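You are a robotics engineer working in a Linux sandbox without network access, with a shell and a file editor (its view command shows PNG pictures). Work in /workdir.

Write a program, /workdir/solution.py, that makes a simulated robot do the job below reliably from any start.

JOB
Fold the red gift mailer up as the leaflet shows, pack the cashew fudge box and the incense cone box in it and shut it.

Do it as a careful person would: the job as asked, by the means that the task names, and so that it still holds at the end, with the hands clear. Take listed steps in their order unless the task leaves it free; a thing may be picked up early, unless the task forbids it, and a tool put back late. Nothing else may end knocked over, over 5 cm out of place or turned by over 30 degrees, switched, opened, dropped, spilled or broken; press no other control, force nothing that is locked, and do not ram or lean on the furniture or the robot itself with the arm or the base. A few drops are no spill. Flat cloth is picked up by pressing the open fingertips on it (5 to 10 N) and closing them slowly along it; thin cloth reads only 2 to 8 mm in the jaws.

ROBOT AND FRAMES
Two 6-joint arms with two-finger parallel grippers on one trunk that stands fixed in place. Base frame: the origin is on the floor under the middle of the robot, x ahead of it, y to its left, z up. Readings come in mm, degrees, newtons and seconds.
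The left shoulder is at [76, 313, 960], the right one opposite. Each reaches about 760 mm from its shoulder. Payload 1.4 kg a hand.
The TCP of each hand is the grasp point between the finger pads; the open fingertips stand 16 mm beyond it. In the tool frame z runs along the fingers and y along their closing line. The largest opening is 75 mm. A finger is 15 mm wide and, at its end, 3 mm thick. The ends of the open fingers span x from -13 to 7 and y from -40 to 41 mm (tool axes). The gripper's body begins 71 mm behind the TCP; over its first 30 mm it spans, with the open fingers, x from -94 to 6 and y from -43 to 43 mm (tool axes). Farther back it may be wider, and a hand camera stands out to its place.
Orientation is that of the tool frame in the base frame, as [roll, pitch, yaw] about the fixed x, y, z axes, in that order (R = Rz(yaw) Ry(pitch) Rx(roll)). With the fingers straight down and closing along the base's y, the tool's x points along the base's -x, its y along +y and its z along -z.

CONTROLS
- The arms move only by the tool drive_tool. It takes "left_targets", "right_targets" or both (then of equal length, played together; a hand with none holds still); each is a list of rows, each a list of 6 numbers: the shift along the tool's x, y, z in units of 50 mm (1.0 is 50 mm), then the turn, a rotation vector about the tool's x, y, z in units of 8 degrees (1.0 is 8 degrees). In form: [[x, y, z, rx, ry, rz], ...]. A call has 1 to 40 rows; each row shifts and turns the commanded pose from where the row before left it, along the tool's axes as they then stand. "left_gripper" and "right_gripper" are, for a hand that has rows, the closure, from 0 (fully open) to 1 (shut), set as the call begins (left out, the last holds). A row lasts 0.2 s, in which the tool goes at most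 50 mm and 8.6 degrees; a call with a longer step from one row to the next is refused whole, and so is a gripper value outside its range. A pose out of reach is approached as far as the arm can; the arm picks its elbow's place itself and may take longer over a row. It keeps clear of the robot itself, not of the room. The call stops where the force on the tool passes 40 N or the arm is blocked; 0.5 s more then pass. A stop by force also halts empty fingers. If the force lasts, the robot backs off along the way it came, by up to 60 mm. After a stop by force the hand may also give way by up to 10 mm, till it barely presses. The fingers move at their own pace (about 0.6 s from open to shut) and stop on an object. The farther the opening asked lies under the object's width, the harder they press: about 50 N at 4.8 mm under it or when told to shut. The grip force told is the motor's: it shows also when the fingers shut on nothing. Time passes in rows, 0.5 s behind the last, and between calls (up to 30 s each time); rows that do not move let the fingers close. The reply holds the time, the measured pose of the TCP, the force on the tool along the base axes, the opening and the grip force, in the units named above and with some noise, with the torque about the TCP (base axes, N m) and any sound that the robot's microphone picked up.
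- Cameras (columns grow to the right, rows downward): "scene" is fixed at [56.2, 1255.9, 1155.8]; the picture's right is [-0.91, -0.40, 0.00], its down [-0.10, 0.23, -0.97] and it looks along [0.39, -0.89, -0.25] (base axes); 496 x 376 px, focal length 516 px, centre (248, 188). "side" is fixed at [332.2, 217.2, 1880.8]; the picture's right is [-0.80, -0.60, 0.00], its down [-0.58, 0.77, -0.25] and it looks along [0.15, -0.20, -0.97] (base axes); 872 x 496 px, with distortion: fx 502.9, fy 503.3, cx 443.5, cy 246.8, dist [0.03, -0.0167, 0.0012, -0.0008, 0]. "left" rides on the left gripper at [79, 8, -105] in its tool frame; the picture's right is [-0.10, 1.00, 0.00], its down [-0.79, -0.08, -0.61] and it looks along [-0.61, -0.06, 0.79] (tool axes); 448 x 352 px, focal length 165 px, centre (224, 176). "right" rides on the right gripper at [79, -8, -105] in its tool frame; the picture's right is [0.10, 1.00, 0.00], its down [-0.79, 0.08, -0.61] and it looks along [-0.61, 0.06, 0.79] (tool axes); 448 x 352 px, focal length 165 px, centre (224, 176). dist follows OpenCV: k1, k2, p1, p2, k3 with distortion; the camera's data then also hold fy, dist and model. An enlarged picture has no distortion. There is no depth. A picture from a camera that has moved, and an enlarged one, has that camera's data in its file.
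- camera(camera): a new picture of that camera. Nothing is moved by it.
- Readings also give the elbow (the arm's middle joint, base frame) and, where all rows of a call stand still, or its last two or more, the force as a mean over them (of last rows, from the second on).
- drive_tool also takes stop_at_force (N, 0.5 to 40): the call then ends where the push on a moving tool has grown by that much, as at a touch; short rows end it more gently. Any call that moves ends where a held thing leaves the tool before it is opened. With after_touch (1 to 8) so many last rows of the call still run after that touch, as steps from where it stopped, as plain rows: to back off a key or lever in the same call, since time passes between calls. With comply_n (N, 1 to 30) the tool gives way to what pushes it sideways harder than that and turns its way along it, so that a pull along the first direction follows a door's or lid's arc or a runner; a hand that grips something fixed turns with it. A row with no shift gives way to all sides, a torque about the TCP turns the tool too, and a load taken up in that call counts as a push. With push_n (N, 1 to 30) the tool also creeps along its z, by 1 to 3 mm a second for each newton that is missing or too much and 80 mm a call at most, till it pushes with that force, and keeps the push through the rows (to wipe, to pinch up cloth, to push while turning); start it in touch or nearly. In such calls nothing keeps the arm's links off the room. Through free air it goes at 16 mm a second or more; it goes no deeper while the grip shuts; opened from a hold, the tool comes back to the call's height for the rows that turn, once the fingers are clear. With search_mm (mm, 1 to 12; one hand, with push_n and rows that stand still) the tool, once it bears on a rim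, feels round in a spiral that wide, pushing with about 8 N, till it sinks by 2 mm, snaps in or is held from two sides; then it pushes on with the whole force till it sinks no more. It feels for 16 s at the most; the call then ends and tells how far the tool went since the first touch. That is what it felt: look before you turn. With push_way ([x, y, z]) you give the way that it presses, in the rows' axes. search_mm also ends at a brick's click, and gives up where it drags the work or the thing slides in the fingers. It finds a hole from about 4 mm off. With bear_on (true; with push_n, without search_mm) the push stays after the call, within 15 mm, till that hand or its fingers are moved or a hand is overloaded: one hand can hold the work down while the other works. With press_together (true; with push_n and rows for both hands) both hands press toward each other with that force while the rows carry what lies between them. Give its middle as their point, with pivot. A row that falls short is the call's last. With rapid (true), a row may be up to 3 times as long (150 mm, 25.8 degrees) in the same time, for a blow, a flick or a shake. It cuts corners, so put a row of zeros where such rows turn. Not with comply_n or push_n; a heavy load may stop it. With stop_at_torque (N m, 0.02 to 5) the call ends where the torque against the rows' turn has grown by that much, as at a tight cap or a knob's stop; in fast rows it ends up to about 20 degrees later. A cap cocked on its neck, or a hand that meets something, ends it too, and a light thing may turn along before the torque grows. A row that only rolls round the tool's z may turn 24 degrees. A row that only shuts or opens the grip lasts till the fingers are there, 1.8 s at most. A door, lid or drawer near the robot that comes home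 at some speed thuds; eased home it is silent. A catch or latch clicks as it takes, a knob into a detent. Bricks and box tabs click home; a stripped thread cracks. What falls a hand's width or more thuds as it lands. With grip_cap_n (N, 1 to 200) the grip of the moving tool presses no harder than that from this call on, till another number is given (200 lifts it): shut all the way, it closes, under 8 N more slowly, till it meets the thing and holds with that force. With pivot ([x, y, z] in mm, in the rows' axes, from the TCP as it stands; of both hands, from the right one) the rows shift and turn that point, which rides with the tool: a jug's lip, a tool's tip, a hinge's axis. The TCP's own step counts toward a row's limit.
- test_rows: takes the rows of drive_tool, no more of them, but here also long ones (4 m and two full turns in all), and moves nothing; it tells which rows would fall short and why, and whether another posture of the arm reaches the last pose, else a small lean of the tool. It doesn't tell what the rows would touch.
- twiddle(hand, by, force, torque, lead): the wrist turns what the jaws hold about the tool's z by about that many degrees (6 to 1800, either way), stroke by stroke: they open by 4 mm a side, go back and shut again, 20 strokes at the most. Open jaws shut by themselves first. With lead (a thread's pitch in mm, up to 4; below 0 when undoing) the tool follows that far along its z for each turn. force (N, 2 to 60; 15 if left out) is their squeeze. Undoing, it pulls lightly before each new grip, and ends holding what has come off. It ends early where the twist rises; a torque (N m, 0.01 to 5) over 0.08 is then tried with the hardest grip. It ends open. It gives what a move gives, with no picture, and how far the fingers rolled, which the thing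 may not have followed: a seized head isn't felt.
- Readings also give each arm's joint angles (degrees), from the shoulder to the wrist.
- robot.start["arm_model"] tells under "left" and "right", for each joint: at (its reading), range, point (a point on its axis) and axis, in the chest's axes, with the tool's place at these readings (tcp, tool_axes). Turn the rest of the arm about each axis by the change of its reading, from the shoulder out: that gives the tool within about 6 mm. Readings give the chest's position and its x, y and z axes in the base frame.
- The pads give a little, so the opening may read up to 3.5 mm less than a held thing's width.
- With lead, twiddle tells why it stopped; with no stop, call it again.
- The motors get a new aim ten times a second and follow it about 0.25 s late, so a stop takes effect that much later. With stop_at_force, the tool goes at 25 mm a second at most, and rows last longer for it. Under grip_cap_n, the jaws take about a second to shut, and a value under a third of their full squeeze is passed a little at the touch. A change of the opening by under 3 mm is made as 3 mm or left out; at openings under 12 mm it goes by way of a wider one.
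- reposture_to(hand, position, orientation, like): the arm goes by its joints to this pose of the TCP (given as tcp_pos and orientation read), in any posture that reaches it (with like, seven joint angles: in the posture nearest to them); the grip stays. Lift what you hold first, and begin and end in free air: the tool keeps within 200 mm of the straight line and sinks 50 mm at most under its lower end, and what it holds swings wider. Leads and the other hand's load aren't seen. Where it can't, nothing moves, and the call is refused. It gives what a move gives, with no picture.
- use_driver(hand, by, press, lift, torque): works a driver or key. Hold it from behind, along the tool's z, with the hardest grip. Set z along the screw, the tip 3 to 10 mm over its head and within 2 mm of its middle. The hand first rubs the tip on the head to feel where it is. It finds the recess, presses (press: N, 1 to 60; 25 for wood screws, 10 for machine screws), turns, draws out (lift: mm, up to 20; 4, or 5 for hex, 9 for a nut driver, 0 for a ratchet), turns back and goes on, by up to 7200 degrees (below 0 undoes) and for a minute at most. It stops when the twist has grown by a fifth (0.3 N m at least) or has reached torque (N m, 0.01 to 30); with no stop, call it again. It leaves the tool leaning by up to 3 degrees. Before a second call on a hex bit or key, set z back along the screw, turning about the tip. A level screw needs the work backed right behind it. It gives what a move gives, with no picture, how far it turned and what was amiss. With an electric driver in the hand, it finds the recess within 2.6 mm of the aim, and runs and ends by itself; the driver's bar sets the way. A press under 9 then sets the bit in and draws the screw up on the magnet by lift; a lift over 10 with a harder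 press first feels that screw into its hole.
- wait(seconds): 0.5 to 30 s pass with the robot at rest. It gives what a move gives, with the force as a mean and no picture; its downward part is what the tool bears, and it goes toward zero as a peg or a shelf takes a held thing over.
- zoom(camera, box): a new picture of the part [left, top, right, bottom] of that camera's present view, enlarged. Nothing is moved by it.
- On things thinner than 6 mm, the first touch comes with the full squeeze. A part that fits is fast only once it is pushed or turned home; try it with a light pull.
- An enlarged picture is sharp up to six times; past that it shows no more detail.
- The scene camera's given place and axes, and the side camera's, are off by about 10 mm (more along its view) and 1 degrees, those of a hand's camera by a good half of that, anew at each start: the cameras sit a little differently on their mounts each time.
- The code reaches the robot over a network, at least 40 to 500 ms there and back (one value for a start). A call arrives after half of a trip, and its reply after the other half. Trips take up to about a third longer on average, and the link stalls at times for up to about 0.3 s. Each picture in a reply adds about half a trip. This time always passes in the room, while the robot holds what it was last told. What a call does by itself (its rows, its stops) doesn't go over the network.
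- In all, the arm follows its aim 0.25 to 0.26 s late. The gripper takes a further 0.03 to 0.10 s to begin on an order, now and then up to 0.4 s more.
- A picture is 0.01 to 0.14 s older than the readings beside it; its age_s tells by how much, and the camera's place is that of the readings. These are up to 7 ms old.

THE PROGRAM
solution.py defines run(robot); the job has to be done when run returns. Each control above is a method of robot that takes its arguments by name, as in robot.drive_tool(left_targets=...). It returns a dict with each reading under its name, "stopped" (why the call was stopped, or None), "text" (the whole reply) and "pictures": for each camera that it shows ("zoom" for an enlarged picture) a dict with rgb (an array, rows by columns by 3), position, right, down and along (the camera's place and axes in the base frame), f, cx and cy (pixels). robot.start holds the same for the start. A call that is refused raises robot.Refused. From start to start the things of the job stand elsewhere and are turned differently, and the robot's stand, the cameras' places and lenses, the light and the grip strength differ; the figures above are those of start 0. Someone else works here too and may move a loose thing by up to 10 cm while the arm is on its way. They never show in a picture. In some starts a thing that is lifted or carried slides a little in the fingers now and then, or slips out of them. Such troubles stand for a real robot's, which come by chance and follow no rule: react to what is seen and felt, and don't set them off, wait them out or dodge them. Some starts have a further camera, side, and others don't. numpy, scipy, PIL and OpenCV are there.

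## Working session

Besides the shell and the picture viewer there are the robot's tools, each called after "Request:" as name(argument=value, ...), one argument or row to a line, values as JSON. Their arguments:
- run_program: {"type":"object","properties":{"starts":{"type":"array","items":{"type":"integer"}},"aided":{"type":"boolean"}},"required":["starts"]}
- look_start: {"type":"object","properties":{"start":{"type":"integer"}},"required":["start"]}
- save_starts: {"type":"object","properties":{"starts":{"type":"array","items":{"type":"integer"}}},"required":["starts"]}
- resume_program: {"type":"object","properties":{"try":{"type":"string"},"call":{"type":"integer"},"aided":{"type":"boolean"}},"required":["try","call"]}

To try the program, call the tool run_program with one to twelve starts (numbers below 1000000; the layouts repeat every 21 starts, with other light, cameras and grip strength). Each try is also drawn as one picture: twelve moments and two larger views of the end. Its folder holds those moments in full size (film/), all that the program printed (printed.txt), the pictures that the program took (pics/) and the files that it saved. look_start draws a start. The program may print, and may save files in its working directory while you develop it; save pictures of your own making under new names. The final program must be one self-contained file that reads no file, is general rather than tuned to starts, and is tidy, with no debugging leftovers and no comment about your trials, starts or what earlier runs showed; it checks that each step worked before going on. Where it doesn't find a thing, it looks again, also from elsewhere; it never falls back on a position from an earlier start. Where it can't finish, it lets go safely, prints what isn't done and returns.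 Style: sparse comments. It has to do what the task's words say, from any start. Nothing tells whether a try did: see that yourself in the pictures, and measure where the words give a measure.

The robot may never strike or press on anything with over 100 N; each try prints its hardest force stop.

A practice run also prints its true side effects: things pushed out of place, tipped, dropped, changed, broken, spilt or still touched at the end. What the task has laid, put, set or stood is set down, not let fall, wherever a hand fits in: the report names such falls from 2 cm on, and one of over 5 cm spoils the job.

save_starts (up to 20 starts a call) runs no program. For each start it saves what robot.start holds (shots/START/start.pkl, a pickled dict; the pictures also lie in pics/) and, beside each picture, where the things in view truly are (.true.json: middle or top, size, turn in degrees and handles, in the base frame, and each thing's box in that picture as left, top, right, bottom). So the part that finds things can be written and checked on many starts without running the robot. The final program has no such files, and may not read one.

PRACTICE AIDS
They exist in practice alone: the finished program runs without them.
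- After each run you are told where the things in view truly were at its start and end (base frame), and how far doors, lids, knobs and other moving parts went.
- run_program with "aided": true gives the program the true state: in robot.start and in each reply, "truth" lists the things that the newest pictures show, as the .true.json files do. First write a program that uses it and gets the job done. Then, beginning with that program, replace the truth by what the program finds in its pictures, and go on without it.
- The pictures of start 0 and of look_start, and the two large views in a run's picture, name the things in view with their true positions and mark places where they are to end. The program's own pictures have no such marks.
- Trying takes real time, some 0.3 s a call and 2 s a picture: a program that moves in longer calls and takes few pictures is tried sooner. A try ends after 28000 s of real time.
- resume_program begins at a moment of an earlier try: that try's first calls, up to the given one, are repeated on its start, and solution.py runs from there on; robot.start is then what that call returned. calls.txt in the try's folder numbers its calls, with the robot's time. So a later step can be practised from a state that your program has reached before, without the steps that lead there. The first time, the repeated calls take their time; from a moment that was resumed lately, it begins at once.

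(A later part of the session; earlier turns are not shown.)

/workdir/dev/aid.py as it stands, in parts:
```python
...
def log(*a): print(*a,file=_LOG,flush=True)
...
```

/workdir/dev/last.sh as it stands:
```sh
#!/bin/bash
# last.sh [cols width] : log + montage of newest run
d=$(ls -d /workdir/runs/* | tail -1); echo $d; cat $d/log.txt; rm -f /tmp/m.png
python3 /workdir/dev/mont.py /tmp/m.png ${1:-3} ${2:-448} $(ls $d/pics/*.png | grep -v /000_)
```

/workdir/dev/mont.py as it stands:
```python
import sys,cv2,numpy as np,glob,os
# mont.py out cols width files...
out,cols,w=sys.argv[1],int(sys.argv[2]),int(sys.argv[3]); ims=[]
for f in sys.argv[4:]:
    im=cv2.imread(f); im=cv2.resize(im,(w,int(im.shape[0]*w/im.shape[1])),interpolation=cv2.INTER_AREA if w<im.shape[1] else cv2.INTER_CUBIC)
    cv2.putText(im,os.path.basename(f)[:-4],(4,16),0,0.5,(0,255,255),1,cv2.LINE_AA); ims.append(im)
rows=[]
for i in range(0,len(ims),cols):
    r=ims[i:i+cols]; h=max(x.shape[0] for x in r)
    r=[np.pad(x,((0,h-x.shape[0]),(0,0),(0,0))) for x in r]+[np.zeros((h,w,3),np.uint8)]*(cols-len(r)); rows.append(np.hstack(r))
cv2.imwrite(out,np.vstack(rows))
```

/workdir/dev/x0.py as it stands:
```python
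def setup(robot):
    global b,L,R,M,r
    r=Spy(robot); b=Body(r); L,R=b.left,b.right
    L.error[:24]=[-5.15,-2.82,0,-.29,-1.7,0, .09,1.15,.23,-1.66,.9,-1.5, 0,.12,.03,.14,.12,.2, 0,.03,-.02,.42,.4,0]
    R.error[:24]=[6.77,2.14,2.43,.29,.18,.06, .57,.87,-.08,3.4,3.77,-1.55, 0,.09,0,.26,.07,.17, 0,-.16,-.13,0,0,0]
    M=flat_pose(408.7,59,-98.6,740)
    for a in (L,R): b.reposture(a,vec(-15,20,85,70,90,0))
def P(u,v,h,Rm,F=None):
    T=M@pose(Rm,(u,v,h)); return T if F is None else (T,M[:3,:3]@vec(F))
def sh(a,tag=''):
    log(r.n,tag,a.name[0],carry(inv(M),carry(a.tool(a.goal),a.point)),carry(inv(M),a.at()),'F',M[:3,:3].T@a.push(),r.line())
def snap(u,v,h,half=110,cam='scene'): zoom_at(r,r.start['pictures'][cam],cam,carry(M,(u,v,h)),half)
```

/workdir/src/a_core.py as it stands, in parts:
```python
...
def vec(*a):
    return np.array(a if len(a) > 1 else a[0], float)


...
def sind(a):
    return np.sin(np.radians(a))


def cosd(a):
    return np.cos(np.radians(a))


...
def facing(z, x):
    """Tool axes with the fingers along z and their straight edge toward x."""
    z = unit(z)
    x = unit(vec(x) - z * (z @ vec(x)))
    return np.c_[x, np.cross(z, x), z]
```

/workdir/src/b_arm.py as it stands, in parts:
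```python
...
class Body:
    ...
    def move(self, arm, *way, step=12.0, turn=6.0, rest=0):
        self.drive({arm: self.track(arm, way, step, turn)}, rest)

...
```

```bash
cd /workdir; dev/last.sh
```

```text
/workdir/runs/011_start1002
4  r [75.1 34.9  9.9] [75.4 31.8 12.7] F [ -0.7   0.8 -11.5] M[409, 59, 741] -99 t0 
6 TRY l [ -50. -136.   10.] [ -52.6 -139.3    9.7] F [ 0.2  0.4 -0.1] M[409, 59, 741] -99 t0 
7  l [ -50. -136.   -0.] [ -53.3 -140.2    0.3] F [ 0.   0.6 -2.6] M[409, 59, 741] -99 t0 
8  l [ -50. -127.   -0.] [ -46.6 -122.5    2.6] F [0.1 3.7 0.3] M[410, 59, 741] -99 t0 
9  l [ -50.  -126.4    8.8] [ -36.6 -104.8   17.6] F [-0.6  1.1  0.7] M[410, 59, 741] -99 t0 
10  l [ -50.  -123.2   21.5] [ -37.1 -102.    28.2] F [-0.8 -0.   1.2] M[410, 59, 741] -99 t0 
11  l [ -50.  -115.6   36.1] [-41.5 -99.   40.3] F [-0.5 -0.2  0.5] M[410, 59, 741] -99 t0 
13 TRY l [ -50. -136.   10.] [ -51.9 -140.    10. ] F [-0.5  2.  -3.3] M[410, 59, 741] -99 t0 
14  l [ -50. -136.   -0.] [ -53.1 -141.2    0.7] F [-0.4  2.7 -5.8] M[410, 59, 741] -99 t0 
15  l [ -50. -127.   -0.] [ -52.7 -139.7    0.7] F [ -2.   12.3 -15.6] M[410, 59, 741] -99 t0 
16  l [ -50.  -126.4    8.8] [ -37.2 -108.    17.5] F [-0.4 -0.2  2.8] M[410, 59, 741] -99 t0 
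17  l [ -50.  -123.2   21.5] [ -36.7 -106.4   29.9] F [-0.9  1.2 -0.8] M[410, 59, 741] -99 t0 
18  l [ -50.  -115.6   36.1] [ -42.4 -102.6   41.4] F [-0.3  0.1 -0.4] M[410, 59, 741] -99 t0 
20 TRY l [ -50. -136.   10.] [ -50.4 -139.5    9.3] F [-0.3  0.3 -0.6] M[410, 59, 741] -99 t0 
21  l [ -50. -136.    0.] [ -49.9 -139.2   -0.3] F [-0.4  0.3 -2.5] M[410, 59, 741] -99 t0 
22  l [ -50. -127.    0.] [ -44.7 -122.6    0.8] F [-0.6  3.9 -1.4] M[410, 59, 741] -99 t0 
23  l [ -50.  -126.4    8.8] [ -36.3 -104.2   13. ] F [-1.   1.6 -0.2] M[411, 59, 741] -100 t0 
24  l [ -50.  -123.2   21.5] [ -35.7 -100.5   25. ] F [-1.3  0.4  0.7] M[411, 59, 741] -100 t0 
25  l [ -50.  -115.6   36.1] [-38.2 -94.5  39.1] F [-0.9  0.4 -0.4] M[411, 60, 741] -100 t0 
27 TRY l [ -50. -136.   10.] [ -52.1 -138.8   10.7] F [-0.2  0.9 -2.5] M[411, 60, 741] -100 t0 
28  l [ -50. -136.   -0.] [ -53.5 -140.7    0.3] F [-0.2  1.  -4.1] M[411, 60, 741] -100 t0 
29  l [ -50. -127.   -0.] [-30.9 -90.6  14.7] F [-0.5  2.   1. ] M[411, 60, 741] -100 t0 
30  l [ -50.  -126.4    8.8] [-26.5 -83.   26.5] F [-1.2  0.4  0.6] M[411, 60, 741] -100 t0 
31  l [ -50.  -123.2   21.5] [-31.1 -85.6  35.2] F [-0.9  0.6 -0.8] M[411, 60, 741] -100 t0 
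32  l [ -50.  -115.6   36.1] [-37.3 -86.1  44.4] F [-0.4  0.1 -0.9] M[411, 60, 741] -100 t0 
33  l [-50.  -96.7  37.2] [-47.5 -97.8  37.5] F [-0.8  0.8 -2.6] M[411, 60, 741] -100 t0 
34 top 70 0 l [-50.  -82.4  47.1] [-48.8 -83.7  46.2] F [-0.4  0.1 -0.3] M[411, 60, 741] -100 t0 
35  l [ -50.  -108.5   19. ] [ -50.6 -110.6   18.7] F [-0.3  0.5 -1.4] M[411, 60, 741] -100 t0 
36  l [ -50.  -108.5   19. ] [ -50.6 -110.6   18.7] F [-0.3  0.5 -1.4] M[411, 60, 741] -100 t0 
37 top 90 0 l [-50.  -65.5  51.5] [-48.2 -66.4  51.5] F [-0.6  0.3 -1.6] M[411, 60, 741] -100 t0 
38  l [ -50.  -108.5   19. ] [ -51.8 -110.9   18.2] F [ 0.  -0.2  0.5] M[411, 60, 741] -100 t0 
39  l [ -50.  -108.5   19. ] [ -51.8 -110.9   18.2] F [ 0.  -0.2  0.5] M[411, 60, 741] -100 t0 
41 top 90 20 l [-50.  -65.5  51.5] [-48.8 -66.   51.6] F [-0.5  0.2 -1.3] M[411, 60, 741] -100 t0 
42  l [ -50.  -108.5   19. ] [ -52.  -110.7   18.4] F [ 0.1 -0.1  0.3] M[411, 60, 741] -100 t0 
43  l [ -50.  -108.5   19. ] [ -52.  -110.7   18.4] F [ 0.1 -0.1  0.3] M[411, 60, 741] -100 t0 
44 top 120 0 l [-50.  -40.   46.8] [-50.5 -42.8  46.3] F [-0.2  0.3 -0.8] M[411, 60, 741] -100 t0 
45  l [ -50.  -108.5   19. ] [ -51.6 -111.4   17.7] F [-0.1  0.1 -0.3] M[411, 60, 741] -100 t0 
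46  l [ -50.  -108.5   19. ] [ -51.6 -111.4   17.7] F [-0.1  0.1 -0.3] M[411, 60, 741] -100 t0 
47 top 120 0 l [-50.  -40.   46.8] [-50.1 -42.2  44.6] F [-0.2 -0.2  0.3] M[411, 60, 741] -100 t0 
48  l [ -50.  -108.5   19. ] [ -51.3 -111.1   16.9] F [-0.2 -0.3  0.5] M[411, 60, 741] -100 t0 
49  l [ -50.  -108.5   19. ] [ -51.3 -111.1   16.9] F [-0.2 -0.3  0.5] M[411, 60, 741] -100 t0 
51 top 120 20 l [-50.  -40.   46.8] [-49.9 -41.4  45.8] F [-0.2 -0.  -0.2] M[411, 60, 741] -100 t0 
52  l [ -50.  -108.5   19. ] [ -52.5 -112.    17.2] F [ 0.  -0.2  0.7] M[411, 60, 741] -100 t0 
53  l [ -50.  -108.5   19. ] [ -52.5 -112.    17.2] F [ 0.  -0.2  0.7] M[412, 60, 741] -100 t0 
54 top 145 0 l [-50.  -22.9  33.5] [-50.2 -31.2  37.6] F [-0.5  1.3 -1. ] M[412, 60, 741] -100 t0 
55  l [ -50.  -108.5   19. ] [ -53.  -111.6   16.1] F [ 0.5 -0.6  2.6] M[412, 60, 741] -100 t0 
56  l [ -50.  -108.5   19. ] [ -53.  -111.6   16.1] F [ 0.5 -0.6  2.6] M[412, 60, 741] -100 t0 
57 top 165 0 l [-50.  -14.3  18.3] [-47.4 -25.6  36.6] F [-1.2  4.4 -7.3] M[415, 57, 741] -100 t0 
58  l [ -50.  -108.5   19. ] [ -52.4 -111.5   16.5] F [ 0.1 -0.6  1.6] M[416, 57, 741] -100 t0 
59  l [ -50.  -108.5   19. ] [ -52.4 -111.5   16.5] F [ 0.1 -0.6  1.6] M[416, 57, 741] -100 t0 
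60 top 175 0 l [-50.  -12.1   9.8] [-49.4 -22.8  32.5] F [-0.8  5.1 -8.2] M[420, 54, 741] -100 t0 
61  l [ -50.  -108.5   19. ] [ -52.3 -112.8   16.6] F [ 0.  -0.5  2.2] M[420, 54, 741] -100 t0 
62  l [ -50.  -108.5   19. ] [ -52.3 -112.8   16.6] F [ 0.  -0.5  2.2] M[420, 54, 741] -100 t0 
64 top 175 20 l [-50.  -12.1   9.8] [-48.4 -23.   30.4] F [-1.   4.7 -7.6] M[424, 50, 741] -100 t0 
65  l [ -50.  -108.5   19. ] [ -53.7 -112.3   16.3] F [ 0.5 -0.9  3.5] M[424, 50, 741] -100 t0 
66  l [ -50.  -108.5   19. ] [ -53.7 -112.3   16.3] F [ 0.5 -0.9  3.5] M[424, 50, 741] -100 t0 
```

```bash
cd /workdir; cat src/a_core.py src/b_arm.py dev/aid.py dev/x0.py - > solution.py <<'E'
def run(robot):
    setup(robot)
    Rr=facing([-.7,0,-1],[1,0,0]); R.opening=0
    b.move(R,P(85,20,40,Rr),step=30)
    b.move(R,P(85,20,12,Rr),P(85,20,12,Rr,(0,0,-10)),step=5); sh(R)
    U=-80
    for op,tilt,push in ((0,12,3),(40,8,3),(75,8,3),(75,3,4)):
        L.opening=op
        Rl=facing([0,sind(tilt),-cosd(tilt)],[-1,0,0]); L.point=vec(0,-op/2 if op else 3,16)
        b.move(L,P(U,-140,60,Rl),step=30); b.move(L,P(U,-133,10,Rl),step=8); sh(L,'TRY')
        b.move(L,P(U,-133,0,Rl,(0,0,-1.5)),step=3); sh(L)
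        b.move(L,P(U,-121,0,Rl,(0,1,-1.5)),step=2); sh(L)
        b.move(L,P(U,-124.5,0,Rl,(0,push,-1.5)),step=2); sh(L)
        r.camera(camera='left')
        for a in (8,20,35):
            b.move(L,P(U,-61.5-63*cosd(a),63*sind(a),Rl,(0,push*cosd(a),-push*sind(a))),step=2); sh(L)
        if r.truth['F']['now']>10: break
    else: return
    def arc(a,rr=50): return P(U,-61.5-rr*cosd(a)-2*sind(a),1.5+rr*sind(a)-2*cosd(a),Rl)
    b.move(L,arc(40,56),arc(50),step=4); sh(L)
    for top,hold in ((70,0),(90,0),(90,10),(120,0),(120,0),(120,10),(145,0),(165,0),(175,0),(175,10)):
        b.move(L,*[arc(a) for a in np.linspace(50,top,8)],step=12); 
        if hold: r.wait(seconds=hold)
        sh(L,f'top {top} {hold}')
        b.move(L,*[arc(a) for a in np.linspace(top,top-65,5)],step=12); sh(L)
        if hold: r.wait(seconds=15); sh(L)
    snap(0,-50,30); log(time.time()-r.t0)
E
```

```text
(no output)
```

Request:
run_program(
  starts=[1002],
  aided=true,
)

```text
start 1002: the program ran to its end; ended at 75 s after 40 calls; force stops 0; side effects: gift box is still touched; picture: runs/012_start1002/film.png
truly, at the start (base frame, mm): red gift mailer middle [409.0, 59.0, 741.0], turned -99.0 degrees; cashew fudge box middle [378.0, -343.0, 753.0], turned -124.0 degrees; red gift mailer inside top [413.0, 58.0, 743.0], turned -99.0 degrees; incense cone box middle [456.0, -393.0, 752.0], turned -119.0 degrees; red gift mailer left inner wall middle [439.0, 261.0, 741.0], turned to 0.0 degrees (shut 90.0, open 0.0); red gift mailer left front ear middle [337.0, 199.0, 741.0], turned to -0.0 degrees (shut 90.0, open 0.0); red gift mailer left wall top middle [434.0, 227.0, 741.0], turned to 0.0 degrees (shut 90.0, open 0.0); red gift mailer left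 outer wall middle [429.0, 192.0, 741.0], turned to 0.0 degrees (shut 90.0, open 0.0); gold gift tray middle [416.0, -367.0, 746.0], turned -122.0 degrees; red gift mailer left back ear middle [519.0, 171.0, 741.0], turned to 0.0 degrees (shut 90.0, open 0.0); red gift mailer front wall middle [317.0, 73.0, 741.0], turned to 0.0 degrees (shut 90.0, open 0.0)
truly, at the end (base frame, mm): red gift mailer middle [413.0, 60.0, 741.0], turned -100.0 degrees; cashew fudge box middle [378.0, -343.0, 753.0], turned -124.0 degrees; red gift mailer inside top [416.0, 59.0, 743.0], turned -100.0 degrees; incense cone box middle [456.0, -393.0, 752.0], turned -119.0 degrees; red gift mailer right outer wall middle [388.0, -73.0, 742.0], turned to 0.3 degrees (shut 90.0, open 0.0); red gift mailer right wall top middle [382.0, -107.0, 742.0], turned to 0.0 degrees (shut 90.0, open 0.0); red gift mailer right back ear middle [480.0, -82.0, 742.0], turned to 0.3 degrees (shut 90.0, open 0.0); red gift mailer left front ear middle [346.0, 202.0, 742.0], turned to -0.0 degrees (shut 90.0, open 0.0); red gift mailer front wall middle [321.0, 77.0, 742.0], turned to 0.9 degrees (shut 90.0, open 0.0); red gift mailer left outer wall middle [437.0, 193.0, 742.0], turned to 0.0 degrees (shut 90.0, open 0.0); red gift mailer right inner wall middle [375.0, -141.0, 742.0], turned to -0.0 degrees (shut 90.0, open 0.0); red gift mailer right front ear middle [299.0, -49.0, 742.0], turned to 0.0 degrees (shut 90.0, open 0.0); red gift mailer back wall middle [504.0, 43.0, 741.0], turned to 0.0 degrees (shut 90.0, open 0.0); red gift mailer left wall top middle [443.0, 227.0, 742.0], turned to -0.0 degrees (shut 90.0, open 0.0); red gift mailer left inner wall middle [450.0, 261.0, 742.0], turned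 to -0.0 degrees (shut 90.0, open 0.0); red gift mailer right lid wing middle [574.0, -87.0, 742.0], turned to 0.3 degrees (shut 90.0, open 0.0)
truly, parts that move: red gift mailer left inner wall turns from 90 (shut) to 0 (open) degrees: 0 at the start, 0 to 0 on the way, -0 at the end; red gift mailer left front ear turns from 90 (shut) to 0 (open) degrees: -0 at the start, -0 to -0 on the way, -0 at the end; red gift mailer left wall top turns from 90 (shut) to 0 (open) degrees: 0 at the start, 0 to 0 on the way, -0 at the end; red gift mailer left outer wall turns from 90 (shut) to 0 (open) degrees: 0 at the start, 0 to 0 on the way, 0 at the end; red gift mailer left back ear turns from 90 (shut) to 0 (open) degrees: 0 at the start, 0 to 0 on the way, 0 at the end; red gift mailer front wall turns from 90 (shut) to 0 (open) degrees: 0 at the start, 0 to 4 on the way, 0.9 at the end; red gift mailer left lid wing turns from 90 (shut) to 0 (open) degrees: 0 at the start, 0 to 0 on the way, 0 at the end; red gift mailer back wall turns from 90 (shut) to 0 (open) degrees: -0 at the start, -0 to -0 on the way, 0 at the end
```

```bash
cd /workdir; dev/last.sh
```

```text
/workdir/runs/012_start1002
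4  r [85.1 19.9 11.9] [86.3 18.  13. ] F [ 0.2  0.1 -8.8] M[409, 59, 741] -99 t0 
6 TRY l [ -80. -133.   10.] [ -80.5 -136.7   10.4] F [-0.7  1.2 -3.7] M[409, 59, 741] -99 t0 
7  l [ -80. -133.   -0.] [ -82.9 -137.1    0.7] F [-0.1  0.8 -3.4] M[409, 59, 741] -99 t0 
8  l [ -80. -121.   -0.] [ -82.7 -136.2    0.5] F [-1.   4.8 -7.9] M[409, 59, 741] -99 t0 
9  l [ -80.  -124.5   -0. ] [ -81.7 -135.7    1. ] F [-0.7  5.8 -5.3] M[409, 59, 741] -99 t0 
11  l [ -80.  -123.9    8.8] [ -67.8 -105.8   15.1] F [-1.1  1.6 -1.3] M[409, 59, 741] -99 t0 
12  l [ -80.  -120.7   21.5] [ -69.1 -103.1   26.2] F [-0.9  0.5 -0.2] M[409, 59, 741] -99 t0 
13  l [ -80.  -113.1   36.1] [-72.5 -98.5  39. ] F [-0.4 -0.   0.3] M[409, 59, 741] -99 t0 
15 TRY l [ -80. -133.   10.] [ -79.3 -135.4    9. ] F [-0.4  0.3 -1.2] M[409, 59, 741] -99 t0 
16  l [ -80. -133.    0.] [ -80.  -136.8   -0.1] F [-0.4  0.5 -2.8] M[409, 59, 741] -99 t0 
17  l [ -80. -121.    0.] [ -79.9 -135.2    0.2] F [-1.1  3.3 -6.3] M[409, 59, 741] -99 t0 
18  l [ -80.  -124.5    0. ] [ -79.2 -134.2    0.3] F [-0.9  4.7 -4.4] M[409, 59, 741] -99 t0 
20  l [ -80.  -123.9    8.8] [ -68.5 -107.5   12. ] F [-1.3  1.9 -2.5] M[410, 59, 741] -99 t0 
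21  l [ -80.  -120.7   21.5] [ -69.1 -100.5   24.4] F [-1.   0.3  0.4] M[410, 59, 741] -99 t0 
22  l [ -80.  -113.1   36.1] [-71.3 -97.3  36.3] F [-0.8  0.1  0.1] M[410, 59, 741] -99 t0 
24 TRY l [ -80. -133.   10.] [ -80.7 -134.7    9.4] F [ 0.1  0.1 -0.4] M[410, 59, 741] -99 t0 
25  l [ -80. -133.    0.] [ -80.5 -134.3    0. ] F [-0.   0.1 -2.3] M[410, 59, 741] -99 t0 
26  l [ -80. -121.    0.] [ -80.6 -133.1   -0.1] F [-0.6  2.6 -4.3] M[410, 59, 741] -99 t0 
27  l [ -80.  -124.5    0. ] [ -79.7 -132.3    0.5] F [-0.6  4.2 -3.7] M[410, 59, 741] -99 t0 
29  l [ -80.  -123.9    8.8] [ -68.5 -107.2   12.3] F [-1.4  1.7 -2.1] M[411, 60, 741] -100 t0 F=1
30  l [ -80.  -120.7   21.6] [ -69.8 -100.6   22.6] F [-0.9  0.3  1.2] M[411, 60, 741] -100 t0 F=1
31  l [ -80.  -113.1   36.1] [-71.5 -95.3  35.6] F [-0.6  0.2  1. ] M[411, 60, 741] -100 t0 F=1
33 TRY l [ -80.1 -133.1   10. ] [ -80.2 -134.6   10. ] F [-0.   0.2  0.5] M[411, 60, 741] -100 t0 F=1
34  l [ -80.1 -133.1    0. ] [ -80.1 -134.5   -0.2] F [-0.   0.1 -0.9] M[411, 60, 741] -100 t0 F=1
35  l [ -80.1 -121.1    0. ] [ -78.8 -120.     0.1] F [-0.1  1.1 -1.4] M[411, 60, 741] -100 t0 
36  l [ -80.1 -124.6    0. ] [ -77.1 -119.6    0.4] F [-0.3  3.5 -0.7] M[411, 60, 741] -100 t0 
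38  l [ -80.1 -124.     8.8] [ -78.8 -117.2    5.5] F [0.2 2.9 3.2] M[412, 60, 742] -100 t0 F=4
39  l [ -80.1 -120.8   21.6] [-68.5 -91.7  22.2] F [-0.8  0.3  1.4] M[413, 60, 741] -100 t0 
40  l [ -80.1 -113.2   36.2] [-70.4 -88.6  34.3] F [-0.7  0.1  1.5] M[413, 60, 741] -100 t0 
```

```bash
cd /workdir && ls -la . src dev && cat src/a_core.py src/b_arm.py
```

```text
.:
total 56
drwxr-xr-x  8 agent agent  4096 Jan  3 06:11 .
drwxr-xr-x 22 root  root   4096 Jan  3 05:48 ..
drwxr-xr-x  2 agent agent  4096 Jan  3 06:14 dev
drwxr-xr-x  2 agent agent  4096 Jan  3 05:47 pics
drwxr-xr-x 15 agent agent  4096 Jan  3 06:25 runs
drwxr-xr-x 42 agent agent  4096 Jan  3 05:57 shots
-rw-r--r--  1 agent agent 17266 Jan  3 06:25 solution.py
drwxr-xr-x  2 agent agent  4096 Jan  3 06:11 src
drwxr-xr-x  3 agent agent  4096 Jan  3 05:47 start0

dev:
total 48
drwxr-xr-x 2 agent agent 4096 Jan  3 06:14 .
drwxr-xr-x 8 agent agent 4096 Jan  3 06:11 ..
-rw-r--r-- 1 agent agent 2006 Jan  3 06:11 aid.py
-rw-r--r-- 1 agent agent  859 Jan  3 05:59 aid0.py
-rw-r--r-- 1 agent agent 2733 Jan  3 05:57 base0.py
-rw-r--r-- 1 agent agent 1583 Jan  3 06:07 kin0.py
-rwxr-xr-x 1 agent agent  239 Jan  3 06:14 last.sh
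-rw-r--r-- 1 agent agent 4247 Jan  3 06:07 model0.py
-rw-r--r-- 1 agent agent  653 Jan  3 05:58 mont.py
-rw-r--r-- 1 agent agent  633 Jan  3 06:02 poses.pkl
-rw-r--r-- 1 agent agent  752 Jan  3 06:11 x0.py

src:
total 24
drwxr-xr-x 2 agent agent  4096 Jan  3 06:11 .
drwxr-xr-x 8 agent agent  4096 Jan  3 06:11 ..
-rw-r--r-- 1 agent agent  2114 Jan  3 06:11 a_core.py
-rw-r--r-- 1 agent agent 10990 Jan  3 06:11 b_arm.py
import cv2
import numpy as np
from scipy.optimize import least_squares
from scipy.spatial.transform import Rotation

HANDS = ("left", "right")
EX, EY, EZ = np.eye(3)


class Failed(Exception):
    pass


# ---------------------------------------------------------------- geometry

def vec(*a):
    return np.array(a if len(a) > 1 else a[0], float)


def norm(v):
    return np.linalg.norm(v, axis=-1)


def unit(v):
    v = vec(v)
    return v / np.maximum(norm(v), 1e-9)[..., None]


def sind(a):
    return np.sin(np.radians(a))


def cosd(a):
    return np.cos(np.radians(a))


def atand(y, x):
    return np.degrees(np.arctan2(y, x))


def wrap(a):
    return (a + 180) % 360 - 180


def rot(v):
    return Rotation.from_rotvec(np.radians(v)).as_matrix()


def rotvec(R):
    return np.degrees(Rotation.from_matrix(R).as_rotvec())


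def about(axis, a):
    """Turn by a (degrees, may be an array) about coordinate axis 0, 1 or 2."""
    a = np.asarray(a, float)
    i, j = (axis + 1) % 3, (axis + 2) % 3
    R = np.zeros(a.shape + (3, 3))
    R[..., axis, axis] = 1
    R[..., i, i] = R[..., j, j] = cosd(a)
    R[..., j, i] = sind(a)
    R[..., i, j] = -R[..., j, i]
    return R


def pose(R=np.eye(3), p=(0, 0, 0)):
    p = vec(p)
    T = np.zeros(np.broadcast_shapes(R.shape[:-2], p.shape[:-1]) + (4, 4))
    T[..., :3, :3], T[..., :3, 3], T[..., 3, 3] = R, p, 1
    return T


def shift(*p):
    return pose(p=vec(*p))


def nudge(x):
    return pose(rot(x[3:6]), x[:3])


def flat_pose(x, y, yaw, z=0.0):
    return pose(about(2, yaw), (x, y, z))


def yaw_of(T):
    return atand(T[1, 0], T[0, 0])


def inv(T):
    R = np.swapaxes(T[..., :3, :3], -1, -2)
    return pose(R, -(R @ T[..., :3, 3:])[..., 0])


def carry(T, P):
    return vec(P) @ T[:3, :3].T + T[:3, 3]


def blend(S, T, f):
    R = S[:3, :3] @ rot(f * rotvec(S[:3, :3].T @ T[:3, :3]))
    return pose(R, S[:3, 3] + f * (T[:3, 3] - S[:3, 3]))


def facing(z, x):
    """Tool axes with the fingers along z and their straight edge toward x."""
    z = unit(z)
    x = unit(vec(x) - z * (z @ vec(x)))
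    return np.c_[x, np.cross(z, x), z]


# -------------------------------------------------------------------- arms

JOINTS = [0, 1, 3, 4, 5, 6]
LOWEST = vec(-140, -60, 24, -85, 6, -114)
HIGHEST = vec(165, 112, 168, 85, 174, 114)
STIFFNESS = vec(1.4, 1.4, 1.4, 0.175, 0.175, 0.175)  # N m per degree
FLANGE = vec([[0, 0, 1], [0, 1, 0], [-1, 0, 0]])
WRIST = vec(-44, 0, -166.3)
TIP = vec(0, 0, 16)

# Error model of an arm: base pose, joint zeros, play, sag and camera mount.
ERROR_MEAN = np.r_[np.zeros(12), 0, .1, .05, .15, .12, .2, 0, .02, .02, .35, .35, 0, np.zeros(6)]
ERROR_SPREAD = np.r_[8, 8, 8, 1, 1.2, 1, .7, 1.2, 1.2, 2.5, 2.5, 2.5,
                     .15, .01, .01, .1, .1, .2, .001, .03, .03, .2, .2, .001, 7, 7, 9, .6, .6, .6]


class Arm:
    def __init__(self, name, model, chest):
        self.name = name
        self.side = 1 if name == "left" else -1
        self.root = vec(*model["point"][0][:2], model["point"][1][2]) + chest
        self.error = ERROR_MEAN.copy()
        self.trim = np.zeros(3)
        self.mount = np.eye(4)
        self.q = self.goal = self.sent = None
        self.way = np.zeros(6)
        self.bias = np.zeros(6)
        self.force = np.zeros(3)
        self.point = TIP
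        self.opening = self.width = 75.0

    def chain(self, q):
        """Tool pose, joint points and joint axes of the ideal arm."""
        q = np.moveaxis(vec(q), -1, 0)
        R1 = about(2, -self.side * q[0])
        R2, R3, R4 = (R1 @ about(1, a) for a in (q[1], q[1] + q[2] - 90, q[1] + q[2] + q[3] - 90))
        R5 = R4 @ about(2, self.side * (q[4] - 90))
        R = R5 @ about(0, -self.side * q[5]) @ FLANGE
        shoulder = self.root + 20 * R1[..., 0]
        elbow = shoulder + 264 * R2[..., 2]
        cuff = elbow + R3 @ vec(245, 0, 60)
        wrist = cuff + 74 * R4[..., 0]
        points = np.stack([self.root + 0 * elbow, shoulder, elbow, cuff, wrist, wrist], -2)
        axes = np.stack([-self.side * R1[..., 2], R1[..., 1], R1[..., 1], R1[..., 1],
                         self.side * R4[..., 2], -self.side * R5[..., 0]], -2)
        return pose(R, wrist - R @ WRIST), points, axes

    def solve(self, T):
        """Joint angles of the ideal arm; the elbow reads under its limit where T is too far."""
        R = T[..., :3, :3]
        w = T[..., :3, 3] + R @ WRIST - self.root
        turn = atand(w[..., 1], w[..., 0])
        L = about(2, -turn) @ R @ FLANGE.T
        pitch = atand(-L[..., 2, 0], L[..., 0, 0])
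        swing = np.degrees(np.arcsin(np.clip(L[..., 1, 0], -1, 1)))
        roll = atand(-L[..., 1, 2], L[..., 1, 1])
        r = np.hypot(w[..., 0], w[..., 1]) - 20 - 74 * cosd(pitch)
        z = w[..., 2] + 74 * sind(pitch)
        fore = np.hypot(245, 60)
        c = (r * r + z * z - 264 ** 2 - fore ** 2) / (2 * 264 * fore)
        bend = np.degrees(np.arccos(np.clip(c, -1, 1)))
        q2 = atand(r, z) - atand(fore * sind(bend), 264 + fore * cosd(bend))
        q3 = bend + atand(60, 245)
        return np.stack([-self.side * turn, q2, q3 - 100 * np.maximum(c - 1, 0), pitch + 90 - q2 - q3,
                         90 + self.side * swing, -self.side * roll], -1)

    def weight(self, q):
        """Torque of gravity on each joint."""
        T, P, X = self.chain(q)
        P = np.moveaxis(P, -2, 0)
        hand = T[..., :3, 3] + T[..., :3, :3] @ vec(-42, 0, -92)
        links = [(0, P[0]), (1.24, (P[1] + P[2]) / 2), (.85, (P[2] + P[3]) / 2),
                 (.46, (P[3] + 3 * P[4]) / 4), (.35, P[4]), (.55, hand)]
        arms = np.stack([sum(m * (c - P[i]) for m, c in links[i:]) for i in range(6)], -2)
        return 9.81e-3 * (X[..., 1] * arms[..., 0] - X[..., 0] * arms[..., 1])

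    def slack(self, q, way, error):
        load = self.weight(q)
        play = np.tanh(load / 0.02)
        play[..., 0] = way
        return error[6:12] + error[12:18] * play + error[18:24] * load

    def footing(self, error):
        return shift(self.root) @ nudge(error[:6]) @ shift(-self.root)

    def model(self, q, way, error):
        return self.footing(error) @ self.chain(q + self.slack(q, way, error))[0]

    def tool(self, q=None):
        """Where the tool truly is at the motor angles q."""
        return shift(self.trim) @ self.model(self.q if q is None else q, 0, self.error)

    def angles(self, T):
        q = self.solve(inv(shift(self.trim) @ self.footing(self.error)) @ T)
        return q - self.slack(q - self.error[6:12], 0, self.error)

    def at(self, point=None):
        return carry(self.tool(), self.point if point is None else point)

    def lever(self, q, point):
        """Motion of a tool point (m) per radian of each joint."""
        T, P, X = self.chain(q)
        return np.cross(X, carry(T, point) - P) / 1000

    def friction(self, q):
        return vec(.37, .45 + .115 * abs(self.weight(q)[1]), 1, .9, .8, .7)

    def command(self, q, force):
        """Motor aims that hold q against friction while the tool pushes with force."""
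        aim = q + self.way * self.friction(q) - vec(0, .25, 0, .1, 0, 0) + self.bias
        aim += self.lever(q, self.point) @ force / STIFFNESS
        return np.clip(aim, LOWEST - 2.5, HIGHEST + 2.5)

    def push(self):
        """Force that the tool exerts, from how far the three big joints trail their aims."""
        lag = (self.sent - self.q - self.way * self.friction(self.q) + vec(0, .25, 0, .1, 0, 0)) * STIFFNESS
        trust = 1 / (STIFFNESS * self.friction(self.q))
        return np.linalg.lstsq(self.lever(self.q, self.point) * trust[:, None], lag * trust, rcond=None)[0]


def room_in_joints(q):
    return np.minimum(q - LOWEST, HIGHEST - q).min(-1)


class Body:
    """Moves both arms along true poses, making up for their friction and softness."""

    def __init__(self, robot):
        self.robot = robot
        start = robot.start
        self.arms = {h: Arm(h, start["arm_model"][h], np.round(start["chest position"])) for h in HANDS}
        self.left, self.right = self.arms.values()
        self.heard = ""
        self.read(start)
        for arm in self.arms.values():
            arm.goal = arm.sent = arm.q

    def other(self, arm):
        return self.right if arm is self.left else self.left

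    def read(self, reply):
        for h, arm in self.arms.items():
            R = Rotation.from_euler("xyz", reply[h + "_orientation"], degrees=True).as_matrix()
            arm.q = arm.solve(pose(R, reply[h + "_tcp_pos"]))
            arm.width = reply[h + "_gripper_width"]
        self.reply = reply

    def reposture(self, arm, q):
        T = arm.chain(q)[0]
        angles = Rotation.from_matrix(T[:3, :3]).as_euler("xyz", degrees=True)
        self.read(self.robot.reposture_to(hand=arm.name, position=T[:3, 3].tolist(), orientation=angles.tolist(),
                                          like=np.insert(q, 2, 0).tolist()))
        arm.way = np.clip((q - arm.q) / arm.friction(q), -1, 1)
        arm.sent, arm.goal = q, arm.q

    def drive(self, plans, rest=0, **options):
        """plans: for each arm a list of (motor angles, force), one for each row."""
        count = max(1, max(len(p) for p in plans.values()) + rest)
        aims = {}
        for arm, plan in plans.items():
            aims[arm] = [arm.sent]
            for i in range(count):
                q, arm.force = plan[min(i, len(plan) - 1)] if plan else (arm.goal, arm.force)
                arm.way = np.clip(arm.way + (q - arm.goal) / 0.12, -1, 1)
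                arm.bias *= np.exp(-np.abs(q - arm.goal) / 3)
                arm.goal = q
                aims[arm].append(arm.command(q, arm.force))
        rows = {arm: [] for arm in plans}
        for i in range(count):
            for parts in range(1, 40):
                steps = {}
                for arm in plans:
                    T = arm.chain(np.linspace(aims[arm][i], aims[arm][i + 1], parts + 1))[0]
                    D = inv(T[:-1]) @ T[1:]
                    steps[arm] = np.c_[D[:, :3, 3] / 50, rotvec(D[:, :3, :3]) / 8]
                if all(norm(s.reshape(-1, 3)).max() < 0.99 for s in steps.values()):
                    break
            for arm in plans:
                rows[arm] += steps[arm].tolist()
        for arm in plans:
            arm.sent = aims[arm][-1]
        for i in range(0, len(rows[arm]), 40):
            call = dict(options)
            for arm in plans:
                call[arm.name + "_targets"] = rows[arm][i:i + 40]
                call[arm.name + "_gripper"] = float(np.clip(1 - arm.opening / 75, 0, 1))
            self.read(self.robot.drive_tool(**call))
            self.heard += self.reply["text"]
            if self.reply["stopped"] or "out of reach" in self.reply["text"]:
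                for arm in plans:
                    arm.goal = arm.sent = arm.q
                    arm.way, arm.force = np.zeros(6), np.zeros(3)
                raise Failed("an arm was stopped: " + str(self.reply["stopped"] or "out of reach"))

    def track(self, arm, way, step=12.0, turn=6.0):
        """Rows through poses of the arm's working point; each is T or (T, force)."""
        S, F = arm.tool(arm.goal) @ shift(arm.point), arm.force
        poses, forces = [], []
        for item in way:
            T, G = item if isinstance(item, tuple) else (item, np.zeros(3))
            n = int(np.ceil(max(norm(T[:3, 3] - S[:3, 3]) / step, norm(rotvec(S[:3, :3].T @ T[:3, :3])) / turn,
                                norm(G - F) / 2.5, 0.5)))
            for f in np.arange(1, n + 1) / n:
                poses.append(blend(S, T, f) @ shift(-arm.point))
                forces.append(F + f * (G - F))
            S, F = T, G
        q = arm.angles(np.array(poses))
        if room_in_joints(q).min() < -3:
            raise Failed(f"a move is beyond the {arm.name} arm's reach")
        return list(zip(q, forces))

    def move(self, arm, *way, step=12.0, turn=6.0, rest=0):
        self.drive({arm: self.track(arm, way, step, turn)}, rest)

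    def swing(self, goals, rest=0):
        """Move by the joints through the given lists of angles."""
        plans = {}
        for arm, stops in goals.items():
            plans[arm], q = [], arm.goal
            for stop in stops:
                n = int(np.abs(stop - q).max() / 5) + 1
                plans[arm] += [(a, np.zeros(3)) for a in np.linspace(q, stop, n + 1)[1:]]
                q = stop
        self.drive(plans, rest)

    def settle(self, arm, within=1.2, tries=4):
        for _ in range(tries):
            if norm(arm.at() - carry(arm.tool(arm.goal), arm.point)) < within:
                return
            miss = arm.goal - arm.q
            off = np.abs(miss) * norm(arm.lever(arm.q, arm.point)) * 17.5 > within / 2
            back = off & (miss * arm.way < 0.9 * np.abs(miss))
            arm.bias = np.where(back, 0, arm.bias + 0.8 * np.clip(miss, -1, 1) * off)
            arm.way = np.where(off, np.sign(miss), arm.way)
            self.drive({arm: []})

    def grip(self, arm, opening, rest=3, **options):
        arm.opening = opening
        self.drive({arm: []}, rest, **options)
```

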